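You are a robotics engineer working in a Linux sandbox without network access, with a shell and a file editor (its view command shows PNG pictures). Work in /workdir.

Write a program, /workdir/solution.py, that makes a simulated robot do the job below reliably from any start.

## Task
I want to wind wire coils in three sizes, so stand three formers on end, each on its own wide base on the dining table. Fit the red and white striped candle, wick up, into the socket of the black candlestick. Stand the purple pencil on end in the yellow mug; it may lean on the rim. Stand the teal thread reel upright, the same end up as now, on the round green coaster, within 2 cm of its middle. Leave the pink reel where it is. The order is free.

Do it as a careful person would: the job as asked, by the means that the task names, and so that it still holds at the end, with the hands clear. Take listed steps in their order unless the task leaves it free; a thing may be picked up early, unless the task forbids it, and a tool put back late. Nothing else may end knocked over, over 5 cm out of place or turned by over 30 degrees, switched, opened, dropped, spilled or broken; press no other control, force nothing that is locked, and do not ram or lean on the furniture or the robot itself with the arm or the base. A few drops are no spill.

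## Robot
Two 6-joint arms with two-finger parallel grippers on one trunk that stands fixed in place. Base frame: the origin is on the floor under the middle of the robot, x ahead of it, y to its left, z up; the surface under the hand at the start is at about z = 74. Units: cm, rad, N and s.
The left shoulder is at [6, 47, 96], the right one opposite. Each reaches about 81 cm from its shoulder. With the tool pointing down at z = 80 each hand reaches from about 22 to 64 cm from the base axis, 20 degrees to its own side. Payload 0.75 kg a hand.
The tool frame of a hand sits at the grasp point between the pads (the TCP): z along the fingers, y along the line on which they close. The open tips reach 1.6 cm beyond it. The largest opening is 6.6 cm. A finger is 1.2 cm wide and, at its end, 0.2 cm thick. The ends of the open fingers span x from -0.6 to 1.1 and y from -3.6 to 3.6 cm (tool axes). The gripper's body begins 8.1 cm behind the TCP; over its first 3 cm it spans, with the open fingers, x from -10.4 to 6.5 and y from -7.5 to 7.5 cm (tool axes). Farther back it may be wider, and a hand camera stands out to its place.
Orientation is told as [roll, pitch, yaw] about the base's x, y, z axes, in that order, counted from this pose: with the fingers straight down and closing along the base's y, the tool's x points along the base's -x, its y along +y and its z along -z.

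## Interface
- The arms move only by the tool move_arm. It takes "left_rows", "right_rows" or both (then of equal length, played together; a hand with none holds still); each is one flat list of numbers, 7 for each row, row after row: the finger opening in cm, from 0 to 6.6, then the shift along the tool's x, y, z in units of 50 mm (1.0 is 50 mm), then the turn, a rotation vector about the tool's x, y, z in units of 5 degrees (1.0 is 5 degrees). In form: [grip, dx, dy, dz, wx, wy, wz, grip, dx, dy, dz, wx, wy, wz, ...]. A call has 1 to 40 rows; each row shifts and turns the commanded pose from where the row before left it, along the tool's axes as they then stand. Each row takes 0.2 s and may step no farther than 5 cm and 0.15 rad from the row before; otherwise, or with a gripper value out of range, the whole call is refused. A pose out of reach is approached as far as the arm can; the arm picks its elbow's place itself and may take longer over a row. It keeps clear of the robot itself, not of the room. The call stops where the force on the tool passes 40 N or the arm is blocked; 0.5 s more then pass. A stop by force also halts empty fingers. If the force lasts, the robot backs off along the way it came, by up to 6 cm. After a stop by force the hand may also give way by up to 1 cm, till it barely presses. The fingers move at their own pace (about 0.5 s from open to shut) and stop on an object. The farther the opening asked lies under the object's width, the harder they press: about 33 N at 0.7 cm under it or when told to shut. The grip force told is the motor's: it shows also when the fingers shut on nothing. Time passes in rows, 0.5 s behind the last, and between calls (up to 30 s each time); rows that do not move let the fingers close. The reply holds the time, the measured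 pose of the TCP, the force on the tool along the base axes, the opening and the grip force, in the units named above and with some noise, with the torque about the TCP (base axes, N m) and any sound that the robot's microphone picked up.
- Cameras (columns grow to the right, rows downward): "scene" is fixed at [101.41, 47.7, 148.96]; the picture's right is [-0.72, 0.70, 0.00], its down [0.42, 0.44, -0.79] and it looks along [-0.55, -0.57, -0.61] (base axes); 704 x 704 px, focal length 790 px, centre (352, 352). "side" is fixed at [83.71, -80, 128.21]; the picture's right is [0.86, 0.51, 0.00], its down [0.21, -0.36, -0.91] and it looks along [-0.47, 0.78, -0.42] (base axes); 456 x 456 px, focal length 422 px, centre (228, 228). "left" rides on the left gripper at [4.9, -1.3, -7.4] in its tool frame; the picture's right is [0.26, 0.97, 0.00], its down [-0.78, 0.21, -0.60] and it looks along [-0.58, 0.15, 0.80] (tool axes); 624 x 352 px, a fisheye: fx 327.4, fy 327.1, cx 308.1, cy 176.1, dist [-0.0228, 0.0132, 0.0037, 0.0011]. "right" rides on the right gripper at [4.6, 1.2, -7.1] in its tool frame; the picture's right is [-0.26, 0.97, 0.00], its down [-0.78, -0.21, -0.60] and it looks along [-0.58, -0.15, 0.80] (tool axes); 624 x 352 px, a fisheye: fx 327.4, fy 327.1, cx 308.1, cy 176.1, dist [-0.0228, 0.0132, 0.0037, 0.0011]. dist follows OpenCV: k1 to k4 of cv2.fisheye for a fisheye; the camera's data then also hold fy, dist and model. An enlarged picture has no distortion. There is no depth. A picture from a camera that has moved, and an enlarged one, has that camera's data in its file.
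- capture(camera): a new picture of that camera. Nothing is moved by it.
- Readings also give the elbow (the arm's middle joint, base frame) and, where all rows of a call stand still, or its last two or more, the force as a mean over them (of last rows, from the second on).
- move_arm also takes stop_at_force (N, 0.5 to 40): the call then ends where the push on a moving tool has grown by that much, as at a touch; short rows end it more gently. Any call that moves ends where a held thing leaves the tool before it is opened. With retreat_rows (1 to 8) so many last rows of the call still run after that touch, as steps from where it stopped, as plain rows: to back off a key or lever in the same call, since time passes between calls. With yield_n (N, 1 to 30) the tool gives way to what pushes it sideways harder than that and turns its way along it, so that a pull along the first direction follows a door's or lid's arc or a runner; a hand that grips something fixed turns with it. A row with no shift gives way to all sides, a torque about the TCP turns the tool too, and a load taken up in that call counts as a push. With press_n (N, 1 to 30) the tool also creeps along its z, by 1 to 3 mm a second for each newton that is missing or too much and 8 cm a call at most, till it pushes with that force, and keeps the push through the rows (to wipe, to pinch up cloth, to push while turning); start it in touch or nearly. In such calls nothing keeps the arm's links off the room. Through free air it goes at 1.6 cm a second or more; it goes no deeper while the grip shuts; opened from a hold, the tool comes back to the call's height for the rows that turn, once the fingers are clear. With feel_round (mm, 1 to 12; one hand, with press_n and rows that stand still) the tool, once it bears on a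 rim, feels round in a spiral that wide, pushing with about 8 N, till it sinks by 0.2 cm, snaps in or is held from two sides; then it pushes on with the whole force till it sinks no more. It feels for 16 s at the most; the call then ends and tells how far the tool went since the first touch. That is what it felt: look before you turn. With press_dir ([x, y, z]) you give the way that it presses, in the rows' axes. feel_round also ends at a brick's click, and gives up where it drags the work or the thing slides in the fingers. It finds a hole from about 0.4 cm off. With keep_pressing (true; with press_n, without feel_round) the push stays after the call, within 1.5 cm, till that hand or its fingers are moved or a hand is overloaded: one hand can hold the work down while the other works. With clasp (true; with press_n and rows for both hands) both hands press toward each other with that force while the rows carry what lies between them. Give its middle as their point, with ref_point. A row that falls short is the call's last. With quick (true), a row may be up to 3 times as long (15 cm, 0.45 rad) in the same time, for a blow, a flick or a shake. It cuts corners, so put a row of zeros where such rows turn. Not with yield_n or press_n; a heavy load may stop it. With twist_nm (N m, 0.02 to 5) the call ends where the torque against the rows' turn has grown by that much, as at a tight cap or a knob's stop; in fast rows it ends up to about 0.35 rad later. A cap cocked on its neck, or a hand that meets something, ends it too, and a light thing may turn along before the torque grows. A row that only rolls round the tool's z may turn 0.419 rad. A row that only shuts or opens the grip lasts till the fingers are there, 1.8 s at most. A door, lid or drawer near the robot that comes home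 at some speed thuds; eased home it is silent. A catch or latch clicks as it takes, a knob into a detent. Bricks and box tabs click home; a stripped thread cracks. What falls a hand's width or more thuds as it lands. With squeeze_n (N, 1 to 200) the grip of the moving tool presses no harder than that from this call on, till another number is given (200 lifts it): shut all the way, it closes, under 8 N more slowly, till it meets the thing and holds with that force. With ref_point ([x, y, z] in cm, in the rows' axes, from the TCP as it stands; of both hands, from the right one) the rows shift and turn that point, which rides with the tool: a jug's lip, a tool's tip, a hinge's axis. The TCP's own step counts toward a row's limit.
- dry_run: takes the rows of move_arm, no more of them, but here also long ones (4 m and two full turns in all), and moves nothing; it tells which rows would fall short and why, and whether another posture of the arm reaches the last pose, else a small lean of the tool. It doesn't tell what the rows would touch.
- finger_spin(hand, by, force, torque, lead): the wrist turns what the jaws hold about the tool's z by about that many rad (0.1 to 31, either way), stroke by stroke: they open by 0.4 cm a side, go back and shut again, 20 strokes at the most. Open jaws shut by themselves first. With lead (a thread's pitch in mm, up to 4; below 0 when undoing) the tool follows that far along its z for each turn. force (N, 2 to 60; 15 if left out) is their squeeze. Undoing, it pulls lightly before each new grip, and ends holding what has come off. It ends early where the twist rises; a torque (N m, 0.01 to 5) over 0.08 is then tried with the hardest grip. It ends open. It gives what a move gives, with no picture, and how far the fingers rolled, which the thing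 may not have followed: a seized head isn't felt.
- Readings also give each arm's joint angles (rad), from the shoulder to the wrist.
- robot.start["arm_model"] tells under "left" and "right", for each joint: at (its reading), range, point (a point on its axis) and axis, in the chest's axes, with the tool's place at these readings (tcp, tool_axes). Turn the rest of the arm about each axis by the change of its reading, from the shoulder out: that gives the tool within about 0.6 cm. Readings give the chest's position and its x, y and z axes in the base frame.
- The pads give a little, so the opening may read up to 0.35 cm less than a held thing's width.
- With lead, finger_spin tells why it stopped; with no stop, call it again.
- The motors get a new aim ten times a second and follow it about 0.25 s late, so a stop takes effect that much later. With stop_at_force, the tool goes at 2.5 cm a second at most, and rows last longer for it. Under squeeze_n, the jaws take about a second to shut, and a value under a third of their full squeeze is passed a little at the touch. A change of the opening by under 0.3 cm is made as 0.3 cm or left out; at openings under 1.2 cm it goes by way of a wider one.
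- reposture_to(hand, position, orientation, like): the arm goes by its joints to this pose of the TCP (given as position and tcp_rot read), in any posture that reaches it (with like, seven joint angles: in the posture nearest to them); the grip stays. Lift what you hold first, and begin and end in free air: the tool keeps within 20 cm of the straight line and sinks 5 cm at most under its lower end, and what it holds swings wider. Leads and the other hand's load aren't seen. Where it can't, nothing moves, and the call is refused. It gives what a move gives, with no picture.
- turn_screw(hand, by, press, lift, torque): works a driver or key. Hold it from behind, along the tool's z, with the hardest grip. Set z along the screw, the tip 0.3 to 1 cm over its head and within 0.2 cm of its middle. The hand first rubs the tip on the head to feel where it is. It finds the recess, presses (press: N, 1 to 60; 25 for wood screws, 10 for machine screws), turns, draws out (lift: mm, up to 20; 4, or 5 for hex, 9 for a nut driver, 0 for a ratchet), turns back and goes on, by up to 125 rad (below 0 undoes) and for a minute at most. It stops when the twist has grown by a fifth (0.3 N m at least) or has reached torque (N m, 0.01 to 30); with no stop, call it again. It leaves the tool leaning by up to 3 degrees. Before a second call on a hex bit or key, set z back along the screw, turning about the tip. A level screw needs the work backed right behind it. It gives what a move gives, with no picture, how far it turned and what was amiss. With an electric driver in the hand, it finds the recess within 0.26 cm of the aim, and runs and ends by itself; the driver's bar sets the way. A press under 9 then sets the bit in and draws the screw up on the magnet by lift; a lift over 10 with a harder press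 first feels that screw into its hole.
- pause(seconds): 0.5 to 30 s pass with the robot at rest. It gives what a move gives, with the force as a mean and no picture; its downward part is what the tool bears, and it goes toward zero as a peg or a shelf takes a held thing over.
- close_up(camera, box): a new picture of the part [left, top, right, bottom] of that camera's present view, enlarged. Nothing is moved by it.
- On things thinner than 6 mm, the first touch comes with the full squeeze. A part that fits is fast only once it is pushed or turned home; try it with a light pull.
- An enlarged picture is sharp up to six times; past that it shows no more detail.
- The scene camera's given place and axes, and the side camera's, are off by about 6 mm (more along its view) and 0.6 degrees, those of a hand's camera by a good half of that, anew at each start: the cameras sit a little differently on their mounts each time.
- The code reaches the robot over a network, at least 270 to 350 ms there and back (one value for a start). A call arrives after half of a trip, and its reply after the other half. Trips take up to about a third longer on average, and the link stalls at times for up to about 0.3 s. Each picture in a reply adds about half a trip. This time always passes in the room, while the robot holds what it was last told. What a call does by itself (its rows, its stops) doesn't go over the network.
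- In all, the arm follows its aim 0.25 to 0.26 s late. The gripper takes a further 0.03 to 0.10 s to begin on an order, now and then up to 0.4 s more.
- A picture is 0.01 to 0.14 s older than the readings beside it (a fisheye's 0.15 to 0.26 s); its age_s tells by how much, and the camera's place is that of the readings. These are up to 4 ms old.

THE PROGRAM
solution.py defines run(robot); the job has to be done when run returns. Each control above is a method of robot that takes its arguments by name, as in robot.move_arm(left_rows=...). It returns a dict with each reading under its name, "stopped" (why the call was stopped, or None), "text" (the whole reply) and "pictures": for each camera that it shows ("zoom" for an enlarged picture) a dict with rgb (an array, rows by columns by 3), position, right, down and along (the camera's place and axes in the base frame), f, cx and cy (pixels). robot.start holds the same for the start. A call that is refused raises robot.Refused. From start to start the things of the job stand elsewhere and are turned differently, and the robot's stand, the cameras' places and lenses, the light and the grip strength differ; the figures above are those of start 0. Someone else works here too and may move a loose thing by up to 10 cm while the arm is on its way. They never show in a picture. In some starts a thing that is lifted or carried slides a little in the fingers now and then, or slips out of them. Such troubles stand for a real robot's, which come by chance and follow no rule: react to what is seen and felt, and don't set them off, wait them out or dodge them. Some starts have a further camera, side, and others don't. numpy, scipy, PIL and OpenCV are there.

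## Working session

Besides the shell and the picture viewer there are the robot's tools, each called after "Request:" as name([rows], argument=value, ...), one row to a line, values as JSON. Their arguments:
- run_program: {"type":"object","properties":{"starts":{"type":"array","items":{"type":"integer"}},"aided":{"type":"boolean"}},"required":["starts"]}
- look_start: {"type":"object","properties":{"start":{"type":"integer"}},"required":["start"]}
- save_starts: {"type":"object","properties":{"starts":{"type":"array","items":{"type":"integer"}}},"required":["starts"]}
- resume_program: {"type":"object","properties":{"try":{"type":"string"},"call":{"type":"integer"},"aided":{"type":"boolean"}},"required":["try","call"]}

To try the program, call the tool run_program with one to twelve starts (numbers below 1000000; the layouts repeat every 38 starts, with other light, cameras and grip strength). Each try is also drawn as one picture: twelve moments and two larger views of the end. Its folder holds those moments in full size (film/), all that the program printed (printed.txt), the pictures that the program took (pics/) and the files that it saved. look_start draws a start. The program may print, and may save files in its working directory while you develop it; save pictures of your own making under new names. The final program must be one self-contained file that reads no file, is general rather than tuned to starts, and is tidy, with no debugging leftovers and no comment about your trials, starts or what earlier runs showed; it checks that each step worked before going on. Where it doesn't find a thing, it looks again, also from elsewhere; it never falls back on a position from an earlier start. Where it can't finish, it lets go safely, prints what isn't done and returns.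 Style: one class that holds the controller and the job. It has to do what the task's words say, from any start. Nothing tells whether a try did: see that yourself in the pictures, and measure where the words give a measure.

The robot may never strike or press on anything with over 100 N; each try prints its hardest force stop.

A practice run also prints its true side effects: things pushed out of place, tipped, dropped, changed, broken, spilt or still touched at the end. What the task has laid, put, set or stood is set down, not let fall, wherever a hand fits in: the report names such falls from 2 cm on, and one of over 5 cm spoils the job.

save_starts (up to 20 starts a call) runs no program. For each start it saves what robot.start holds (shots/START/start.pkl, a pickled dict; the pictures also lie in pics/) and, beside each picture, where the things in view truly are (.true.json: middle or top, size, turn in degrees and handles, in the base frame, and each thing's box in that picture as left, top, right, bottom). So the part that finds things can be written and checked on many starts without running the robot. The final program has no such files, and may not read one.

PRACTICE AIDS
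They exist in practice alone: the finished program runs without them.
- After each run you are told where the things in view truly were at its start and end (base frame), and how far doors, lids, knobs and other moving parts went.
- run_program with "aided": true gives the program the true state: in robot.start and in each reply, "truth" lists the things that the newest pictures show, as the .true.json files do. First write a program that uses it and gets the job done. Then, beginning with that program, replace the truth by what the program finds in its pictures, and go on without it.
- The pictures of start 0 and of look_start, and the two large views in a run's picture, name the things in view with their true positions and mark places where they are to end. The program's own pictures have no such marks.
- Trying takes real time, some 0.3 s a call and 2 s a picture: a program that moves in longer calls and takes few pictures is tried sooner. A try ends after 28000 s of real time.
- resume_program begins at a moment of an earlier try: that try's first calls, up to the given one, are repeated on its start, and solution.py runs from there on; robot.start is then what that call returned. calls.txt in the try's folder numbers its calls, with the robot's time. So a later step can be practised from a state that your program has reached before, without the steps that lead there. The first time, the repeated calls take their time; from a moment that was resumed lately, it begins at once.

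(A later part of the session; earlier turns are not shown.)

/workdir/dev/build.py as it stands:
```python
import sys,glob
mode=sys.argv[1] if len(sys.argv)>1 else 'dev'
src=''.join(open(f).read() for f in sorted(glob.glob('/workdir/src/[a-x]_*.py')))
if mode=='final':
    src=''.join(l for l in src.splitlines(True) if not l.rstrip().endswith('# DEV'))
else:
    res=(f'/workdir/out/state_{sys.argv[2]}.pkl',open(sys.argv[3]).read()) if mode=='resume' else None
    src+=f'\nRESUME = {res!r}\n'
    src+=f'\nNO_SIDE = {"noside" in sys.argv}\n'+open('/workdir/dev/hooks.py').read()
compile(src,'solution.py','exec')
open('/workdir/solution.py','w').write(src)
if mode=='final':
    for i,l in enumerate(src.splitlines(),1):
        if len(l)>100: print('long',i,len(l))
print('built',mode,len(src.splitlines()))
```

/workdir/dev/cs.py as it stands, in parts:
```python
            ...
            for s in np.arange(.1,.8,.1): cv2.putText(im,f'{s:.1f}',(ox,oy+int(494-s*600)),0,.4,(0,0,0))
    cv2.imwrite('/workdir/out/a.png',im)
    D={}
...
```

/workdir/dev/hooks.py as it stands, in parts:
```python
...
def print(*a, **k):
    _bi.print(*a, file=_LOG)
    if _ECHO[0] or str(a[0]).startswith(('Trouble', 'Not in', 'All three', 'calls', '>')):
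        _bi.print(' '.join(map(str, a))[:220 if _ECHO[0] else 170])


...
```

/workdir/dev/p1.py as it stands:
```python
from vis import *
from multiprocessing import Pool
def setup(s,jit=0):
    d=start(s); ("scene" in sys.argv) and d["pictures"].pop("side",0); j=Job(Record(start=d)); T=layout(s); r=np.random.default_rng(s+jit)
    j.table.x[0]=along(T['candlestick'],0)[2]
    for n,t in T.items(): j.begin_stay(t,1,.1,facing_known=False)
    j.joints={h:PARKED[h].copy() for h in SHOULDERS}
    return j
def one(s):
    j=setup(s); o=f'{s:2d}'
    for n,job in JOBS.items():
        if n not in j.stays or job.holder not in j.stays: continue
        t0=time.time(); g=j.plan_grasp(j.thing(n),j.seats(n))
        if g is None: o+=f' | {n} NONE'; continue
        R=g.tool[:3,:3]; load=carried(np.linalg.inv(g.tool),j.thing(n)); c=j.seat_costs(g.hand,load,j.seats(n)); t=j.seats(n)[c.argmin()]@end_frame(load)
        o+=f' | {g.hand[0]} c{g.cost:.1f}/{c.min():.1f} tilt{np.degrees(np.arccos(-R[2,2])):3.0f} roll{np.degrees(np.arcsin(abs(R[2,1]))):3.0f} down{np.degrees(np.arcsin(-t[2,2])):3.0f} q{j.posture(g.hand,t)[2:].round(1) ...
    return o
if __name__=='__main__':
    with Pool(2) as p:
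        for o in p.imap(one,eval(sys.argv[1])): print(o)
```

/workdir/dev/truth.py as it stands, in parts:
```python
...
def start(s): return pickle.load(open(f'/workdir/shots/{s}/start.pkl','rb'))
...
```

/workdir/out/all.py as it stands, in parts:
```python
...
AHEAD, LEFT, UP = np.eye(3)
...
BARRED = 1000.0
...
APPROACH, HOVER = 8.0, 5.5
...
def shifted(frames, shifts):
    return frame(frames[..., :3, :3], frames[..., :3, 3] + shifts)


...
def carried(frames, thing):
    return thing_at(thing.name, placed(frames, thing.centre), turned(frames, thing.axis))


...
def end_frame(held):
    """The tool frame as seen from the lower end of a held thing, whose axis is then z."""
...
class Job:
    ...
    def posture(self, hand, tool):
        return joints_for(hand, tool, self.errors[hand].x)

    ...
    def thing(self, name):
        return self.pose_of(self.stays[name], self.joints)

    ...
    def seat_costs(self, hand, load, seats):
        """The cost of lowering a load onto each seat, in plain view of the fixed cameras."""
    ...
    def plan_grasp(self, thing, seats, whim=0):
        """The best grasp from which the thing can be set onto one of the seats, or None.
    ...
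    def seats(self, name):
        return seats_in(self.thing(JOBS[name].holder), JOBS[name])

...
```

Request:
run_program(starts=[12,2,27,38,39,42,44,45,46,47,48,61], aided=true)

```text
start 12: the program ran to its end; ended at 363 s after 147 calls; force stops 0; side effects: none; picture: runs/015_start12/film.png
truly, at the start (base frame, cm): striped candle middle [43.4, 15.1, 74.3], turned 6.0 degrees; left candlestick socket top [54.7, 13.7, 92.4], turned 6.0 degrees; coloured pencil middle [37.0, -13.7, 73.6], turned 170.0 degrees; mug top [57.6, -21.8, 73.6], turned -133.0 degrees; thread reel middle [30.6, 2.7, 75.5], turned 140.0 degrees; coaster middle [59.1, -9.3, 73.5], turned -81.0 degrees; thread reel middle [31.8, 11.4, 75.5], turned 6.0 degrees; candlestick middle [54.7, 13.7, 84.3], turned 6.0 degrees
truly, at the end (base frame, cm): striped candle middle [54.7, 13.8, 110.4], turned -9.0 degrees; left candlestick socket top [54.7, 13.7, 92.4], turned 6.0 degrees; coloured pencil middle [57.2, -20.2, 80.3], turned 98.0 degrees; mug top [57.6, -21.8, 73.6], turned -133.0 degrees; thread reel middle [59.1, -9.3, 76.1], turned -1.0 degrees; coaster middle [59.1, -9.3, 73.5], turned -81.0 degrees; thread reel middle [31.8, 11.4, 75.5], turned 6.0 degrees
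All three stand in place.
calls 147 robot time 363.2 real 642 cpu 40 MB 181

start 2: the program ran to its end; ended at 336 s after 130 calls; force stops 0; side effects: none; picture: runs/015_start2/film.png
truly, at the start (base frame, cm): striped candle middle [48.0, 19.1, 75.1], turned 2.0 degrees; left candlestick socket top [59.3, 17.1, 93.2], turned 2.0 degrees; coloured pencil middle [39.7, -17.4, 74.4], turned -157.0 degrees; mug top [57.6, -20.0, 74.4], turned 29.0 degrees; thread reel middle [31.6, 3.7, 76.3], turned -125.0 degrees; coaster middle [60.2, 4.7, 74.3], turned 65.0 degrees; thread reel middle [36.3, 16.1, 76.3], turned 2.0 degrees
truly, at the end (base frame, cm): striped candle middle [59.3, 17.1, 111.2], turned 0.0 degrees; left candlestick socket top [59.3, 17.1, 93.2], turned 2.0 degrees; coloured pencil middle [59.2, -20.5, 81.1], turned -22.0 degrees; mug top [57.6, -20.0, 74.4], turned 29.0 degrees; thread reel middle [60.1, 4.5, 76.9], turned 14.0 degrees; coaster middle [60.2, 4.7, 74.3], turned 65.0 degrees; thread reel middle [36.3, 16.1, 76.3], turned 2.0 degrees
All three stand in place.
calls 130 robot time 335.6 real 567 cpu 33 MB 181

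start 27: the program ran to its end; ended at 331 s after 129 calls; force stops 0; side effects: none; picture: runs/015_start27/film.png
truly, at the start (base frame, cm): striped candle middle [44.0, 10.4, 74.9], turned -5.0 degrees; left candlestick socket top [54.9, 6.9, 93.0], turned -5.0 degrees; coloured pencil middle [43.6, -32.2, 74.2], turned 0.0 degrees; mug top [62.9, -25.7, 74.2], turned 42.0 degrees; thread reel middle [27.3, 3.2, 76.1], turned -25.0 degrees; coaster middle [49.5, -20.0, 74.1], turned 138.0 degrees; thread reel middle [32.0, 9.0, 76.1], turned -5.0 degrees; candlestick middle [54.9, 6.9, 84.9], turned -5.0 degrees
truly, at the end (base frame, cm): striped candle middle [54.9, 6.9, 111.1], turned 0.0 degrees; left candlestick socket top [54.9, 6.9, 93.0], turned -5.0 degrees; coloured pencil middle [63.8, -24.4, 80.9], turned -133.0 degrees; mug top [62.9, -25.7, 74.2], turned 42.0 degrees; thread reel middle [49.6, -19.9, 76.7], turned 166.0 degrees; coaster middle [49.5, -20.0, 74.1], turned 138.0 degrees; thread reel middle [32.0, 9.0, 76.1], turned -5.0 degrees
All three stand in place.
calls 129 robot time 330.6 real 569 cpu 34 MB 181

start 38: the program ran to its end; ended at 344 s after 131 calls; force stops 0; side effects: none; picture: runs/015_start38/film.png
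truly, at the start (base frame, cm): striped candle middle [46.3, 9.5, 75.1], turned -4.0 degrees; left candlestick socket top [57.2, 6.2, 93.2], turned -4.0 degrees; coloured pencil middle [32.1, -15.8, 74.4], turned -11.0 degrees; thread reel middle [29.4, 2.9, 76.3], turned 156.0 degrees; coaster middle [62.8, -9.9, 74.3], turned 56.0 degrees; thread reel middle [34.3, 7.9, 76.3], turned -4.0 degrees
truly, at the end (base frame, cm): striped candle middle [57.2, 6.2, 111.2], turned 10.0 degrees; left candlestick socket top [57.2, 6.2, 93.2], turned -4.0 degrees; coloured pencil middle [69.8, -32.8, 81.3], turned -39.0 degrees; thread reel middle [63.0, -9.6, 76.9], turned 91.0 degrees; coaster middle [62.8, -9.9, 74.3], turned 56.0 degrees; thread reel middle [34.3, 7.9, 76.3], turned -4.0 degrees
All three stand in place.
calls 131 robot time 343.3 real 613 cpu 37 MB 181

start 39: the program ran to its end; ended at 323 s after 127 calls; force stops 0; side effects: none; picture: runs/015_start39/film.png
truly, at the start (base frame, cm): striped candle middle [43.0, 7.1, 76.0], turned -5.0 degrees; left candlestick socket top [53.9, 3.7, 94.1], turned -5.0 degrees; coloured pencil middle [36.9, -31.5, 75.3], turned -109.0 degrees; mug top [51.2, -39.6, 75.3], turned 145.0 degrees; thread reel middle [27.5, -4.6, 77.2], turned -105.0 degrees; coaster middle [65.0, -11.6, 75.2], turned 167.0 degrees; thread reel middle [31.0, 5.6, 77.2], turned -5.0 degrees
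truly, at the end (base frame, cm): striped candle middle [53.9, 3.7, 112.1], turned 10.0 degrees; left candlestick socket top [53.9, 3.7, 94.1], turned -5.0 degrees; coloured pencil middle [50.7, -37.9, 82.1], turned -86.0 degrees; mug top [51.2, -39.6, 75.3], turned 145.0 degrees; thread reel middle [65.1, -11.4, 77.8], turned 155.0 degrees; coaster middle [65.0, -11.6, 75.2], turned 167.0 degrees; thread reel middle [31.0, 5.6, 77.2], turned -5.0 degrees
All three stand in place.
calls 127 robot time 322.5 real 567 cpu 32 MB 181

start 42: the program ran to its end; ended at 348 s after 130 calls; force stops 0; side effects: none; picture: runs/015_start42/film.png
truly, at the start (base frame, cm): striped candle middle [38.1, 25.0, 75.8], turned 4.0 degrees; left candlestick socket top [49.4, 23.4, 94.0], turned 4.0 degrees; coloured pencil middle [27.9, -14.6, 75.1], turned 131.0 degrees; mug top [57.0, -20.9, 75.2], turned -9.0 degrees; thread reel middle [28.9, -1.9, 77.0], turned -123.0 degrees; coaster middle [58.1, 4.7, 75.1], turned -119.0 degrees; thread reel middle [26.5, 21.7, 77.0], turned 4.0 degrees; candlestick middle [49.4, 23.4, 85.9], turned 4.0 degrees
truly, at the end (base frame, cm): striped candle middle [49.5, 23.3, 112.0], turned 15.0 degrees; left candlestick socket top [49.4, 23.4, 94.0], turned 4.0 degrees; coloured pencil middle [57.5, -19.4, 81.9], turned -112.0 degrees; mug top [57.0, -20.9, 75.2], turned -9.0 degrees; thread reel middle [58.3, 4.4, 77.6], turned -58.0 degrees; coaster middle [58.1, 4.7, 75.1], turned -119.0 degrees; thread reel middle [26.5, 21.7, 77.0], turned 4.0 degrees; candlestick middle [49.4, 23.4, 85.9], turned 4.0 degrees
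All three stand in place.
calls 130 robot time 348.1 real 613 cpu 33 MB 181

start 44: the program ran to its end; ended at 313 s after 124 calls; force stops 0; side effects: none; picture: runs/015_start44/film.png
truly, at the start (base frame, cm): striped candle middle [44.4, 21.2, 74.3], turned -3.0 degrees; left candlestick socket top [55.4, 18.1, 92.4], turned -3.0 degrees; coloured pencil middle [24.7, -12.3, 73.6], turned -74.0 degrees; thread reel middle [37.4, 5.0, 75.5], turned 82.0 degrees; coaster middle [58.7, -4.4, 73.5], turned -122.0 degrees; thread reel middle [32.4, 19.4, 75.5], turned -3.0 degrees; candlestick middle [55.4, 18.1, 84.3], turned -3.0 degrees
truly, at the end (base frame, cm): striped candle middle [55.3, 18.0, 110.4], turned 13.0 degrees; left candlestick socket top [55.4, 18.1, 92.4], turned -3.0 degrees; coloured pencil middle [65.6, -21.2, 80.4], turned -28.0 degrees; mug top [64.3, -20.2, 73.6], turned -80.0 degrees; thread reel middle [58.9, -4.3, 76.1], turned 87.0 degrees; coaster middle [58.7, -4.4, 73.5], turned -122.0 degrees; thread reel middle [32.4, 19.4, 75.5], turned -3.0 degrees
All three stand in place.
calls 124 robot time 312.3 real 532 cpu 33 MB 181

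start 45: the program ran to its end; ended at 379 s after 137 calls; force stops 0; side effects: none; picture: runs/015_start45/film.png
truly, at the start (base frame, cm): striped candle middle [40.1, 23.1, 75.9], turned 3.0 degrees; left candlestick socket top [51.4, 21.2, 94.1], turned 3.0 degrees; coloured pencil middle [33.0, -14.1, 75.2], turned 26.0 degrees; mug top [53.0, -9.3, 75.3], turned -163.0 degrees; thread reel middle [33.6, -3.0, 77.1], turned -81.0 degrees; coaster middle [50.6, 7.9, 75.2], turned -104.0 degrees; thread reel middle [28.4, 20.0, 77.1], turned 3.0 degrees; candlestick middle [51.4, 21.2, 86.0], turned 3.0 degrees; mug middle [51.5, -9.8, 79.5], turned -163.0 degrees
truly, at the end (base frame, cm): striped candle middle [51.4, 21.2, 112.1], turned 16.0 degrees; left candlestick socket top [51.4, 21.2, 94.1], turned 3.0 degrees; coloured pencil middle [54.5, -10.3, 82.0], turned 163.0 degrees; mug top [53.0, -9.3, 75.3], turned -163.0 degrees; thread reel middle [50.6, 7.9, 77.7], turned 46.0 degrees; coaster middle [50.6, 7.9, 75.2], turned -104.0 degrees; thread reel middle [28.4, 20.0, 77.1], turned 3.0 degrees; candlestick middle [51.4, 21.2, 86.0], turned 3.0 degrees
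All three stand in place.
calls 137 robot time 378.3 real 640 cpu 37 MB 189

start 46: the program ran to its end; ended at 325 s after 128 calls; force stops 0; side effects: none; picture: runs/015_start46/film.png
truly, at the start (base frame, cm): striped candle middle [44.6, 13.0, 75.2], turned -7.0 degrees; left candlestick socket top [55.4, 9.2, 93.4], turned -7.0 degrees; coloured pencil middle [42.1, -27.2, 74.5], turned 61.0 degrees; mug top [58.6, -20.0, 74.6], turned -169.0 degrees; thread reel middle [39.0, 2.9, 76.4], turned -61.0 degrees; coaster middle [55.8, -3.4, 74.5], turned -83.0 degrees; thread reel middle [32.6, 11.9, 76.4], turned -7.0 degrees; candlestick middle [55.4, 9.2, 85.3], turned -7.0 degrees
truly, at the end (base frame, cm): striped candle middle [55.4, 9.2, 111.4], turned 0.0 degrees; left candlestick socket top [55.4, 9.2, 93.4], turned -7.0 degrees; coloured pencil middle [60.0, -18.7, 81.4], turned -116.0 degrees; mug top [58.6, -20.0, 74.6], turned -169.0 degrees; thread reel middle [55.7, -3.3, 77.0], turned -51.0 degrees; coaster middle [55.8, -3.4, 74.5], turned -83.0 degrees; thread reel middle [32.6, 11.9, 76.4], turned -7.0 degrees
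All three stand in place.
calls 128 robot time 324.9 real 559 cpu 34 MB 181

start 47: the program ran to its end; ended at 334 s after 130 calls; force stops 0; side effects: none; picture: runs/015_start47/film.png
truly, at the start (base frame, cm): striped candle middle [38.8, 24.3, 74.6], turned 5.0 degrees; left candlestick socket top [50.1, 22.8, 92.7], turned 5.0 degrees; coloured pencil middle [38.1, -16.4, 73.9], turned -80.0 degrees; thread reel middle [30.0, 7.3, 75.8], turned 58.0 degrees; coaster middle [61.3, 11.1, 73.8], turned 170.0 degrees; thread reel middle [27.2, 20.7, 75.8], turned 5.0 degrees; candlestick middle [50.1, 22.8, 84.6], turned 5.0 degrees; mug middle [56.3, -4.1, 78.2], turned 38.0 degrees
truly, at the end (base frame, cm): striped candle middle [50.1, 22.8, 110.8], turned 10.0 degrees; left candlestick socket top [50.1, 22.8, 92.8], turned 5.0 degrees; coloured pencil middle [56.6, -4.9, 80.6], turned -1.0 degrees; thread reel middle [61.3, 11.0, 76.4], turned 177.0 degrees; coaster middle [61.3, 11.1, 73.9], turned 170.0 degrees; thread reel middle [27.2, 20.7, 75.8], turned 5.0 degrees; candlestick middle [50.1, 22.8, 84.6], turned 5.0 degrees
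All three stand in place.
calls 130 robot time 333.7 real 582 cpu 33 MB 181

start 48: the program ran to its end; ended at 349 s after 133 calls; force stops 0; side effects: none; picture: runs/015_start48/film.png
truly, at the start (base frame, cm): striped candle middle [40.5, 17.7, 76.0], turned -4.0 degrees; left candlestick socket top [51.5, 14.5, 94.2], turned -4.0 degrees; coloured pencil middle [36.2, -6.0, 75.3], turned -21.0 degrees; mug top [52.2, -19.9, 75.4], turned -163.0 degrees; thread reel middle [28.0, 9.8, 77.2], turned 24.0 degrees; coaster middle [52.7, -2.8, 75.3], turned 63.0 degrees; thread reel middle [28.5, 16.0, 77.2], turned -4.0 degrees; candlestick middle [51.5, 14.5, 86.1], turned -4.0 degrees; mug middle [50.6, -20.4, 79.6], turned -163.0 degrees
truly, at the end (base frame, cm): striped candle middle [51.5, 14.5, 112.2], turned -30.0 degrees; left candlestick socket top [51.5, 14.5, 94.2], turned -4.0 degrees; coloured pencil middle [51.6, -18.4, 82.1], turned -78.0 degrees; mug top [52.2, -19.9, 75.4], turned -163.0 degrees; thread reel middle [52.8, -2.9, 77.8], turned -81.0 degrees; coaster middle [52.7, -2.8, 75.3], turned 63.0 degrees; thread reel middle [28.5, 16.0, 77.2], turned -4.0 degrees
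All three stand in place.
calls 133 robot time 348.5 real 606 cpu 35 MB 181

start 61: the program ran to its end; ended at 319 s after 126 calls; force stops 0; side effects: none; picture: runs/015_start61/film.png
truly, at the start (base frame, cm): striped candle middle [46.7, 18.5, 74.9], turned 3.0 degrees; left candlestick socket top [58.0, 16.6, 93.1], turned 3.0 degrees; coloured pencil middle [32.6, -18.1, 74.2], turned -123.0 degrees; mug top [49.7, -23.9, 74.3], turned -138.0 degrees; thread reel middle [30.1, 11.5, 76.1], turned -66.0 degrees; coaster middle [57.0, -5.0, 74.2], turned 102.0 degrees; thread reel middle [35.0, 15.3, 76.1], turned 3.0 degrees; mug middle [48.5, -25.0, 78.5], turned -138.0 degrees
truly, at the end (base frame, cm): striped candle middle [58.0, 16.5, 111.1], turned -5.0 degrees; left candlestick socket top [58.0, 16.6, 93.1], turned 3.0 degrees; coloured pencil middle [49.6, -22.3, 81.0], turned 85.0 degrees; mug top [49.7, -23.9, 74.3], turned -138.0 degrees; thread reel middle [57.2, -4.6, 76.7], turned -152.0 degrees; coaster middle [57.0, -5.0, 74.2], turned 102.0 degrees; thread reel middle [35.0, 15.3, 76.1], turned 3.0 degrees; mug middle [48.5, -25.0, 78.5], turned -138.0 degrees
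All three stand in place.
calls 126 robot time 319.0 real 566 cpu 34 MB 181
```

```bash
cd /workdir/dev; export OMP_NUM_THREADS=1; python sm.py 015; for s in 12 45; do grep -E "search|STEP|PUT_ASIDE|LOWER|MISSING" ../runs/015_start$s/log.txt | tail -n +8 | cut -c1-100 | tr -s ' ' | tr '\n' ';'; echo; echo; done; python build.py final; grep -nE "DEV|dbg|open\(|truth" ../solution.py
```

```text
015_start2 weaves 1 watches [2, 2, 3] searches 0 looks 51 moved {'left': 0, 'mug': 0, 'coas': 0} sounds []
015_start12 weaves 1 watches [2, 2, 3] searches 0 looks 59 moved {'left': 0, 'mug': 0, 'coas': 0} sounds []
015_start27 weaves 1 watches [2, 2, 3] searches 1 looks 51 moved {'left': 0.1, 'mug': 0, 'coas': 0} sounds []
015_start38 weaves 1 watches [2, 2, 3] searches 7 looks 53 moved {'left': 0, 'coas': 0, 'mug': 0} sounds []
015_start39 weaves 1 watches [2, 2, 3] searches 0 looks 51 moved {'left': 0, 'mug': 0, 'coas': 0} sounds []
015_start42 weaves 1 watches [2, 2, 3] searches 0 looks 51 moved {'left': 0, 'mug': 0, 'coas': 0} sounds []
015_start44 weaves 1 watches [2, 2, 3] searches 1 looks 51 moved {'left': 0, 'coas': 0, 'mug': 0.1} sounds []
015_start45 weaves 1 watches [2, 2, 3] searches 2 looks 53 moved {'left': 0, 'mug': 0, 'coas': 0} sounds []
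015_start46 weaves 1 watches [2, 2, 3] searches 0 looks 51 moved {'left': 0, 'mug': 0, 'coas': 0} sounds []
015_start47 weaves 1 watches [2, 2, 3] searches 0 looks 51 moved {'left': 0.1, 'coas': 0.1, 'mug': 0} sounds []
015_start48 weaves 2 watches [2, 2, 4] searches 0 looks 53 moved {'left': 0, 'mug': 0, 'coas': 0} sounds []
015_start61 weaves 1 watches [2, 2, 3] searches 0 looks 51 moved {'left': 0, 'mug': 0, 'coas': 0} sounds []
[ 1 0s] STEP teal reel;[ 42 154s] PUT_ASIDE teal reel;[ 50 170s] STEP teal reel;[ 66 204s] LOWER teal reel;[ 79 220s] STEP pencil;[ 95 255s] LOWER pencil;[109 276s] STEP candle;[126 322s] LOWER candle;[144 352s] search pink reel;[144 352s] pink reel mid [32.12 11.21 75.45] axis [0.001, -0.002, 1.0] hand None facing 0.0 M;[146 352s] search pink reel;[146 352s] pink reel mid [32.12 11.21 75.45] axis [0.001, -0.002, 1.0] hand None facing 0.0 M;

[ 1 0s] STEP teal reel;[ 48 175s] LOWER teal reel;[ 61 192s] search pencil;[ 61 192s] pencil mid [ 33.77 -13.97 75.13] axis [0.898, 0.441, -0.001] hand None facing ;[ 61 192s] STEP pencil;[ 62 192s] search pencil;[ 83 256s] LOWER pencil;[ 97 279s] STEP candle;[114 328s] LOWER candle;[134 363s] search pink reel;[134 363s] pink reel mid [28.88 20.13 77.16] axis [-0.0, -0.001, 1.0] hand None facing 0.0 MI;[136 363s] search pink reel;[136 363s] pink reel mid [28.88 20.13 77.16] axis [-0.0, -0.001, 1.0] hand None facing 0.0 MI;

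built final 1459
```

Request:
run_program(starts=[1000,1003,1006,1009,1012,1015,1018,1021,1024,1027,1030,1033])

```text
start 1000: the program ran to its end; ended at 389 s after 172 calls; force stops 0; side effects: none; picture: runs/016_start1000/film.png
truly, at the start (base frame, cm): striped candle middle [43.4, 15.1, 74.3], turned 6.0 degrees; left candlestick socket top [54.7, 13.7, 92.4], turned 6.0 degrees; coloured pencil middle [37.0, -13.7, 73.6], turned 170.0 degrees; mug top [57.6, -21.8, 73.6], turned -133.0 degrees; thread reel middle [30.6, 2.7, 75.5], turned 140.0 degrees; coaster middle [59.1, -9.3, 73.5], turned -81.0 degrees; thread reel middle [31.8, 11.3, 75.5], turned 6.0 degrees; candlestick middle [54.7, 13.7, 84.3], turned 6.0 degrees
truly, at the end (base frame, cm): striped candle middle [54.8, 13.7, 110.4], turned -10.0 degrees; left candlestick socket top [54.7, 13.7, 92.4], turned 6.0 degrees; coloured pencil middle [57.3, -20.0, 80.4], turned 85.0 degrees; mug top [57.6, -21.8, 73.6], turned -133.0 degrees; thread reel middle [59.2, -9.2, 76.1], turned -120.0 degrees; coaster middle [59.1, -9.3, 73.5], turned -81.0 degrees; thread reel middle [31.8, 11.3, 75.5], turned 6.0 degrees
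All three stand in place.

start 1003: the program ran to its end; ended at 640 s after 312 calls; force stops 0; side effects: none; picture: runs/016_start1003/film.png
truly, at the start (base frame, cm): striped candle middle [49.1, 18.9, 74.1], turned 1.0 degrees; left candlestick socket top [60.2, 16.6, 92.2], turned 1.0 degrees; coloured pencil middle [40.9, -14.5, 73.4], turned -127.0 degrees; mug top [72.5, -24.3, 73.4], turned -132.0 degrees; thread reel middle [31.3, -8.4, 75.3], turned -90.0 degrees; coaster middle [59.7, 4.9, 73.3], turned -168.0 degrees; thread reel middle [37.2, 16.3, 75.3], turned 1.0 degrees
truly, at the end (base frame, cm): striped candle middle [60.2, 16.6, 110.2], turned 9.0 degrees; left candlestick socket top [60.2, 16.6, 92.2], turned 1.0 degrees; coloured pencil middle [74.2, -24.2, 80.1], turned -8.0 degrees; mug top [72.5, -24.3, 73.4], turned -132.0 degrees; thread reel middle [59.8, 4.6, 75.9], turned -121.0 degrees; coaster middle [59.7, 4.9, 73.3], turned -168.0 degrees; thread reel middle [37.2, 16.3, 75.3], turned 1.0 degrees
All three stand in place.

start 1006: the program ran to its end; ended at 372 s after 167 calls; force stops 0; side effects: none; picture: runs/016_start1006/film.png
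truly, at the start (base frame, cm): striped candle middle [41.1, -3.9, 76.0], turned 0.0 degrees; left candlestick socket top [52.2, -6.4, 94.2], turned 0.0 degrees; coloured pencil middle [29.3, -36.7, 75.3], turned -129.0 degrees; mug top [44.1, -43.1, 75.4], turned 167.0 degrees; thread reel middle [37.7, -28.6, 77.2], turned 177.0 degrees; coaster middle [64.5, -25.3, 75.3], turned -54.0 degrees; mug middle [42.5, -42.8, 79.6], turned 167.0 degrees
truly, at the end (base frame, cm): striped candle middle [52.2, -6.5, 112.2], turned 67.0 degrees; left candlestick socket top [52.2, -6.4, 94.2], turned 0.0 degrees; coloured pencil middle [43.8, -41.6, 82.1], turned 86.0 degrees; mug top [44.1, -43.1, 75.4], turned 167.0 degrees; thread reel middle [64.6, -25.1, 77.8], turned -158.0 degrees; coaster middle [64.5, -25.3, 75.3], turned -54.0 degrees; mug middle [42.5, -42.8, 79.6], turned 167.0 degrees; thread reel middle [29.2, -6.4, 77.2], turned 0.0 degrees
Trouble: the candle has slipped out of the fingers.
All three stand in place.

start 1009: the program ran to its end; ended at 360 s after 159 calls; force stops 0; side effects: none; picture: runs/016_start1009/film.png
truly, at the start (base frame, cm): striped candle middle [39.7, 20.7, 75.3], turned 7.0 degrees; left candlestick socket top [51.0, 19.5, 93.5], turned 7.0 degrees; coloured pencil middle [43.2, -14.2, 74.6], turned 64.0 degrees; mug top [67.4, -15.8, 74.7], turned 36.0 degrees; thread reel middle [27.6, -0.5, 76.5], turned 63.0 degrees; coaster middle [51.9, 4.7, 74.6], turned 101.0 degrees; thread reel middle [28.2, 16.8, 76.5], turned 7.0 degrees; candlestick middle [51.0, 19.5, 85.4], turned 7.0 degrees
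truly, at the end (base frame, cm): striped candle middle [51.0, 19.4, 111.5], turned 140.0 degrees; left candlestick socket top [51.0, 19.5, 93.5], turned 7.0 degrees; coloured pencil middle [69.1, -16.2, 81.4], turned 176.0 degrees; mug top [67.4, -15.8, 74.7], turned 36.0 degrees; thread reel middle [52.1, 4.5, 77.1], turned 118.0 degrees; coaster middle [51.9, 4.7, 74.6], turned 101.0 degrees; thread reel middle [28.2, 16.8, 76.5], turned 7.0 degrees
Trouble: the pencil is not as it was.
All three stand in place.

start 1012: the program ran to its end; ended at 363 s after 150 calls; force stops 0; side effects: none; picture: runs/016_start1012/film.png
truly, at the start (base frame, cm): striped candle middle [37.2, 22.9, 74.7], turned 4.0 degrees; left candlestick socket top [48.4, 21.2, 92.8], turned 4.0 degrees; coloured pencil middle [40.0, -9.1, 74.0], turned -65.0 degrees; mug top [53.3, -18.3, 74.0], turned 94.0 degrees; thread reel middle [29.4, 2.4, 75.9], turned -91.0 degrees; coaster middle [56.5, 3.7, 73.9], turned -132.0 degrees; thread reel middle [25.5, 19.5, 75.9], turned 4.0 degrees; candlestick middle [48.4, 21.2, 84.7], turned 4.0 degrees; mug middle [53.1, -16.7, 78.3], turned 94.0 degrees
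truly, at the end (base frame, cm): striped candle middle [48.4, 21.0, 111.0], turned 1.0 degrees; left candlestick socket top [48.4, 21.2, 92.9], turned 4.0 degrees; coloured pencil middle [54.2, -19.7, 81.0], turned -44.0 degrees; mug top [53.3, -18.3, 74.0], turned 94.0 degrees; thread reel middle [56.7, 3.5, 76.5], turned -16.0 degrees; coaster middle [56.5, 3.7, 74.0], turned -132.0 degrees; thread reel middle [25.5, 19.5, 75.9], turned 4.0 degrees; candlestick middle [48.4, 21.2, 84.7], turned 4.0 degrees
All three stand in place.

start 1015: the program ran to its end; ended at 338 s after 158 calls; force stops 0; side effects: none; picture: runs/016_start1015/film.png
truly, at the start (base frame, cm): striped candle middle [44.0, 10.5, 74.9], turned -5.0 degrees; left candlestick socket top [54.9, 7.0, 93.0], turned -5.0 degrees; coloured pencil middle [43.6, -32.2, 74.2], turned 0.0 degrees; mug top [63.0, -25.7, 74.2], turned 42.0 degrees; thread reel middle [27.3, 3.2, 76.1], turned -25.0 degrees; coaster middle [49.5, -20.0, 74.1], turned 138.0 degrees; thread reel middle [32.0, 9.0, 76.1], turned -5.0 degrees; candlestick middle [54.9, 7.0, 84.9], turned -5.0 degrees
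truly, at the end (base frame, cm): striped candle middle [54.9, 7.0, 111.0], turned 0.0 degrees; left candlestick socket top [54.9, 7.0, 93.0], turned -5.0 degrees; coloured pencil middle [63.8, -24.4, 80.9], turned -133.0 degrees; mug top [63.0, -25.7, 74.2], turned 42.0 degrees; thread reel middle [49.7, -19.9, 76.7], turned -60.0 degrees; coaster middle [49.5, -20.0, 74.1], turned 138.0 degrees; thread reel middle [32.0, 9.0, 76.1], turned -5.0 degrees
Trouble: the pencil is not as it was.
All three stand in place.

start 1018: the program ran to its end; ended at 360 s after 150 calls; force stops 0; side effects: none; picture: runs/016_start1018/film.png
truly, at the start (base frame, cm): striped candle middle [43.0, 35.0, 75.2], turned 5.0 degrees; left candlestick socket top [54.4, 33.5, 93.3], turned 5.0 degrees; coloured pencil middle [35.7, 8.4, 74.5], turned 0.0 degrees; mug top [64.1, -9.2, 74.5], turned 168.0 degrees; thread reel middle [29.1, 19.5, 76.4], turned -9.0 degrees; coaster middle [69.4, 21.6, 74.4], turned 86.0 degrees; thread reel middle [31.5, 31.4, 76.4], turned 5.0 degrees
truly, at the end (base frame, cm): striped candle middle [54.4, 33.5, 111.3], turned 27.0 degrees; left candlestick socket top [54.4, 33.5, 93.3], turned 5.0 degrees; coloured pencil middle [64.5, -7.7, 81.2], turned -102.0 degrees; mug top [64.1, -9.2, 74.5], turned 168.0 degrees; thread reel middle [69.5, 21.4, 77.0], turned 125.0 degrees; coaster middle [69.4, 21.6, 74.4], turned 86.0 degrees; thread reel middle [31.5, 31.4, 76.4], turned 5.0 degrees
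All three stand in place.

start 1021: the program ran to its end; ended at 326 s after 147 calls; force stops 0; side effects: none; picture: runs/016_start1021/film.png
truly, at the start (base frame, cm): striped candle middle [41.4, 13.8, 74.7], turned -5.0 degrees; left candlestick socket top [52.3, 10.4, 92.8], turned -5.0 degrees; coloured pencil middle [36.0, -12.5, 74.0], turned -3.0 degrees; mug top [47.9, -29.2, 74.0], turned 76.0 degrees; thread reel middle [33.6, 0.0, 75.9], turned 66.0 degrees; coaster middle [59.9, -7.7, 73.9], turned 62.0 degrees; thread reel middle [29.3, 12.3, 75.9], turned -5.0 degrees; mug middle [48.3, -27.7, 78.2], turned 76.0 degrees; candlestick middle [52.3, 10.4, 84.7], turned -5.0 degrees
truly, at the end (base frame, cm): striped candle middle [52.3, 10.4, 110.8], turned -10.0 degrees; left candlestick socket top [52.3, 10.4, 92.8], turned -5.0 degrees; coloured pencil middle [48.1, -27.4, 80.9], turned -119.0 degrees; mug top [47.9, -29.2, 74.0], turned 76.0 degrees; thread reel middle [60.0, -7.6, 76.5], turned -64.0 degrees; coaster middle [59.9, -7.7, 73.9], turned 62.0 degrees; thread reel middle [29.3, 12.3, 75.9], turned -5.0 degrees; mug middle [48.3, -27.7, 78.2], turned 76.0 degrees
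All three stand in place.

start 1024: the program ran to its end; ended at 344 s after 147 calls; force stops 0; side effects: none; picture: runs/016_start1024/film.png
truly, at the start (base frame, cm): striped candle middle [45.3, 6.7, 74.0], turned -4.0 degrees; left candlestick socket top [56.2, 3.4, 92.2], turned -4.0 degrees; coloured pencil middle [35.8, -27.6, 73.4], turned 114.0 degrees; mug top [56.5, -28.5, 73.4], turned -74.0 degrees; thread reel middle [27.2, -3.6, 75.2], turned 170.0 degrees; coaster middle [57.5, -15.3, 73.3], turned 58.0 degrees; thread reel middle [33.3, 5.1, 75.2], turned -4.0 degrees; mug middle [57.0, -30.1, 77.6], turned -74.0 degrees; candlestick middle [56.2, 3.4, 84.1], turned -4.0 degrees
truly, at the end (base frame, cm): striped candle middle [56.2, 3.4, 110.2], turned 90.0 degrees; left candlestick socket top [56.2, 3.4, 92.2], turned -4.0 degrees; coloured pencil middle [58.0, -29.6, 80.1], turned 167.0 degrees; mug top [56.5, -28.5, 73.4], turned -74.0 degrees; thread reel middle [57.7, -15.4, 75.8], turned 20.0 degrees; coaster middle [57.5, -15.3, 73.3], turned 58.0 degrees
All three stand in place.

start 1027: the program ran to its end; ended at 317 s after 147 calls; force stops 0; side effects: none; picture: runs/016_start1027/film.png
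truly, at the start (base frame, cm): striped candle middle [43.0, 7.1, 76.0], turned -5.0 degrees; left candlestick socket top [53.9, 3.7, 94.1], turned -5.0 degrees; coloured pencil middle [36.9, -31.4, 75.3], turned -109.0 degrees; mug top [51.2, -39.6, 75.3], turned 145.0 degrees; thread reel middle [27.5, -4.6, 77.2], turned -105.0 degrees; coaster middle [65.0, -11.5, 75.2], turned 167.0 degrees; thread reel middle [31.0, 5.6, 77.2], turned -5.0 degrees; candlestick middle [53.9, 3.7, 86.0], turned -5.0 degrees
truly, at the end (base frame, cm): striped candle middle [53.9, 3.7, 112.1], turned 100.0 degrees; left candlestick socket top [53.9, 3.7, 94.1], turned -5.0 degrees; coloured pencil middle [50.9, -37.9, 82.1], turned -92.0 degrees; mug top [51.2, -39.6, 75.3], turned 145.0 degrees; thread reel middle [65.1, -11.6, 77.8], turned 180.0 degrees; coaster middle [65.0, -11.5, 75.2], turned 167.0 degrees; thread reel middle [31.0, 5.6, 77.2], turned -5.0 degrees
All three stand in place.

start 1030: the program ran to its end; ended at 346 s after 148 calls; force stops 0; side effects: none; picture: runs/016_start1030/film.png
truly, at the start (base frame, cm): striped candle middle [38.1, 25.0, 75.8], turned 4.0 degrees; left candlestick socket top [49.4, 23.4, 94.0], turned 4.0 degrees; coloured pencil middle [27.9, -14.6, 75.1], turned 131.0 degrees; mug top [57.0, -20.9, 75.2], turned -9.0 degrees; thread reel middle [28.9, -1.9, 77.0], turned -123.0 degrees; coaster middle [58.1, 4.7, 75.1], turned -119.0 degrees; thread reel middle [26.5, 21.7, 77.0], turned 4.0 degrees; candlestick middle [49.4, 23.4, 85.9], turned 4.0 degrees
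truly, at the end (base frame, cm): striped candle middle [49.4, 23.3, 112.0], turned 36.0 degrees; left candlestick socket top [49.4, 23.4, 94.0], turned 4.0 degrees; coloured pencil middle [58.6, -21.3, 81.8], turned 167.0 degrees; mug top [57.0, -20.9, 75.2], turned -9.0 degrees; thread reel middle [58.2, 4.6, 77.6], turned -48.0 degrees; coaster middle [58.1, 4.7, 75.1], turned -119.0 degrees; thread reel middle [26.5, 21.7, 77.0], turned 4.0 degrees; candlestick middle [49.4, 23.4, 85.9], turned 4.0 degrees
All three stand in place.

start 1033: the program ran to its end; ended at 346 s after 148 calls; force stops 0; side effects: none; picture: runs/016_start1033/film.png
truly, at the start (base frame, cm): striped candle middle [40.1, 23.1, 75.9], turned 3.0 degrees; left candlestick socket top [51.4, 21.2, 94.1], turned 3.0 degrees; coloured pencil middle [33.0, -14.1, 75.2], turned 26.0 degrees; mug top [53.0, -9.3, 75.3], turned -163.0 degrees; thread reel middle [33.6, -3.0, 77.1], turned -81.0 degrees; coaster middle [50.6, 7.9, 75.2], turned -104.0 degrees; thread reel middle [28.4, 20.0, 77.1], turned 3.0 degrees; candlestick middle [51.4, 21.2, 86.0], turned 3.0 degrees; mug middle [51.5, -9.8, 79.5], turned -163.0 degrees
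truly, at the end (base frame, cm): striped candle middle [51.4, 21.2, 112.1], turned -14.0 degrees; left candlestick socket top [51.4, 21.2, 94.1], turned 3.0 degrees; coloured pencil middle [54.7, -8.8, 82.0], turned -174.0 degrees; mug top [53.0, -9.3, 75.3], turned -163.0 degrees; thread reel middle [50.6, 8.1, 77.7], turned -61.0 degrees; coaster middle [50.6, 7.9, 75.2], turned -104.0 degrees; thread reel middle [28.4, 20.0, 77.1], turned 3.0 degrees; candlestick middle [51.4, 21.2, 86.0], turned 3.0 degrees
All three stand in place.
```

```bash
cd /workdir; cp solution.py out/final_016.py; ls runs/016_start1003 runs/016_start1003/film; cut -c1-60 runs/016_start1003/calls.txt | head -12; awk '{printf "%s ", $0; print ""}' runs/016_start1003/calls.txt | wc -l
```

```text
runs/016_start1003:
calls.txt
film
film.png
pics
printed.txt
solution.py

runs/016_start1003/film:
00_0s.png
01_55s.png
02_104s.png
03_167s.png
04_237s.png
05_320s.png
06_376s.png
07_419s.png
08_463s.png
09_563s.png
10_589s.png
11_640s.png
1 0.2 s capture
2 0.7 s capture
3 9.6 s move_arm
4 13.8 s move_arm
5 14.1 s capture
6 21.6 s move_arm
7 28.0 s move_arm
8 28.3 s capture
9 36.0 s move_arm
10 36.3 s capture
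11 43.9 s move_arm
12 50.3 s move_arm
312
```

View /workdir/runs/016_start1003/film.png

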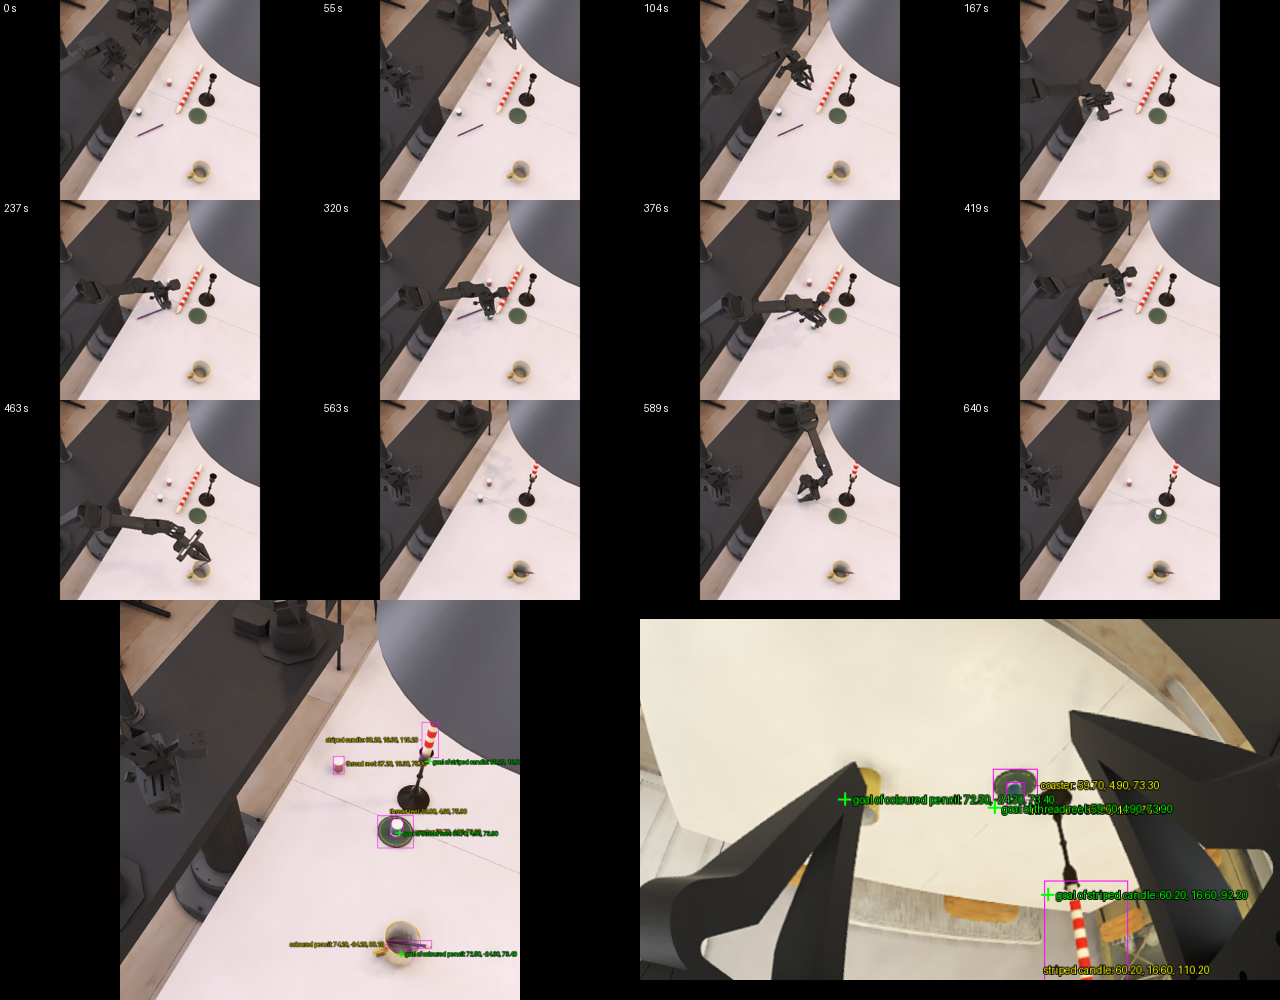

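```bash
cd /workdir/dev; export OMP_NUM_THREADS=1; python - <<'EOF'
from p1 import *
for s in (15,12):
    j=setup(s); n='teal reel'; t=j.thing(n)
    if s==12: j.fixed.pop('side')
    g=j.plan_grasp(t,j.seats(n)); load=carried(np.linalg.inv(g.tool),t); c=j.seat_costs(g.hand,load,j.seats(n))
    T=j.seats(n)[c.argmin()]@end_frame(load)
    print(s,g.hand,g.cost,(c<BARRED).sum(),'seats open; postures',j.posture(g.hand,T).round(2),j.posture(g.hand,shifted(T,HOVER*UP)).round(2))
import cv2
ims=[cv2.putText(cv2.resize(start(s)['pictures']['scene']['rgb'][...,::-1],(190,190),interpolation=cv2.INTER_AREA),str(s),(3,16),0,.6,(0,0,255),2) for s in range(40)]
cv2.imwrite('/workdir/out/a.png',np.vstack([np.hstack(ims[i:i+8]) for i in range(0,40,8)]))
EOF
```

```text
15 left 1.1037625335980974 2 seats open; postures [-0.76  1.35  0.54  0.46  0.78 -0.83] [-0.76  1.26  0.54  0.42  0.87 -0.78]
12 right 3.3609529681799524 2 seats open; postures [ 0.83  1.39  0.55 -0.88  1.04  1.58] [ 0.83  1.28  0.58 -0.84  1.09  1.51]
```

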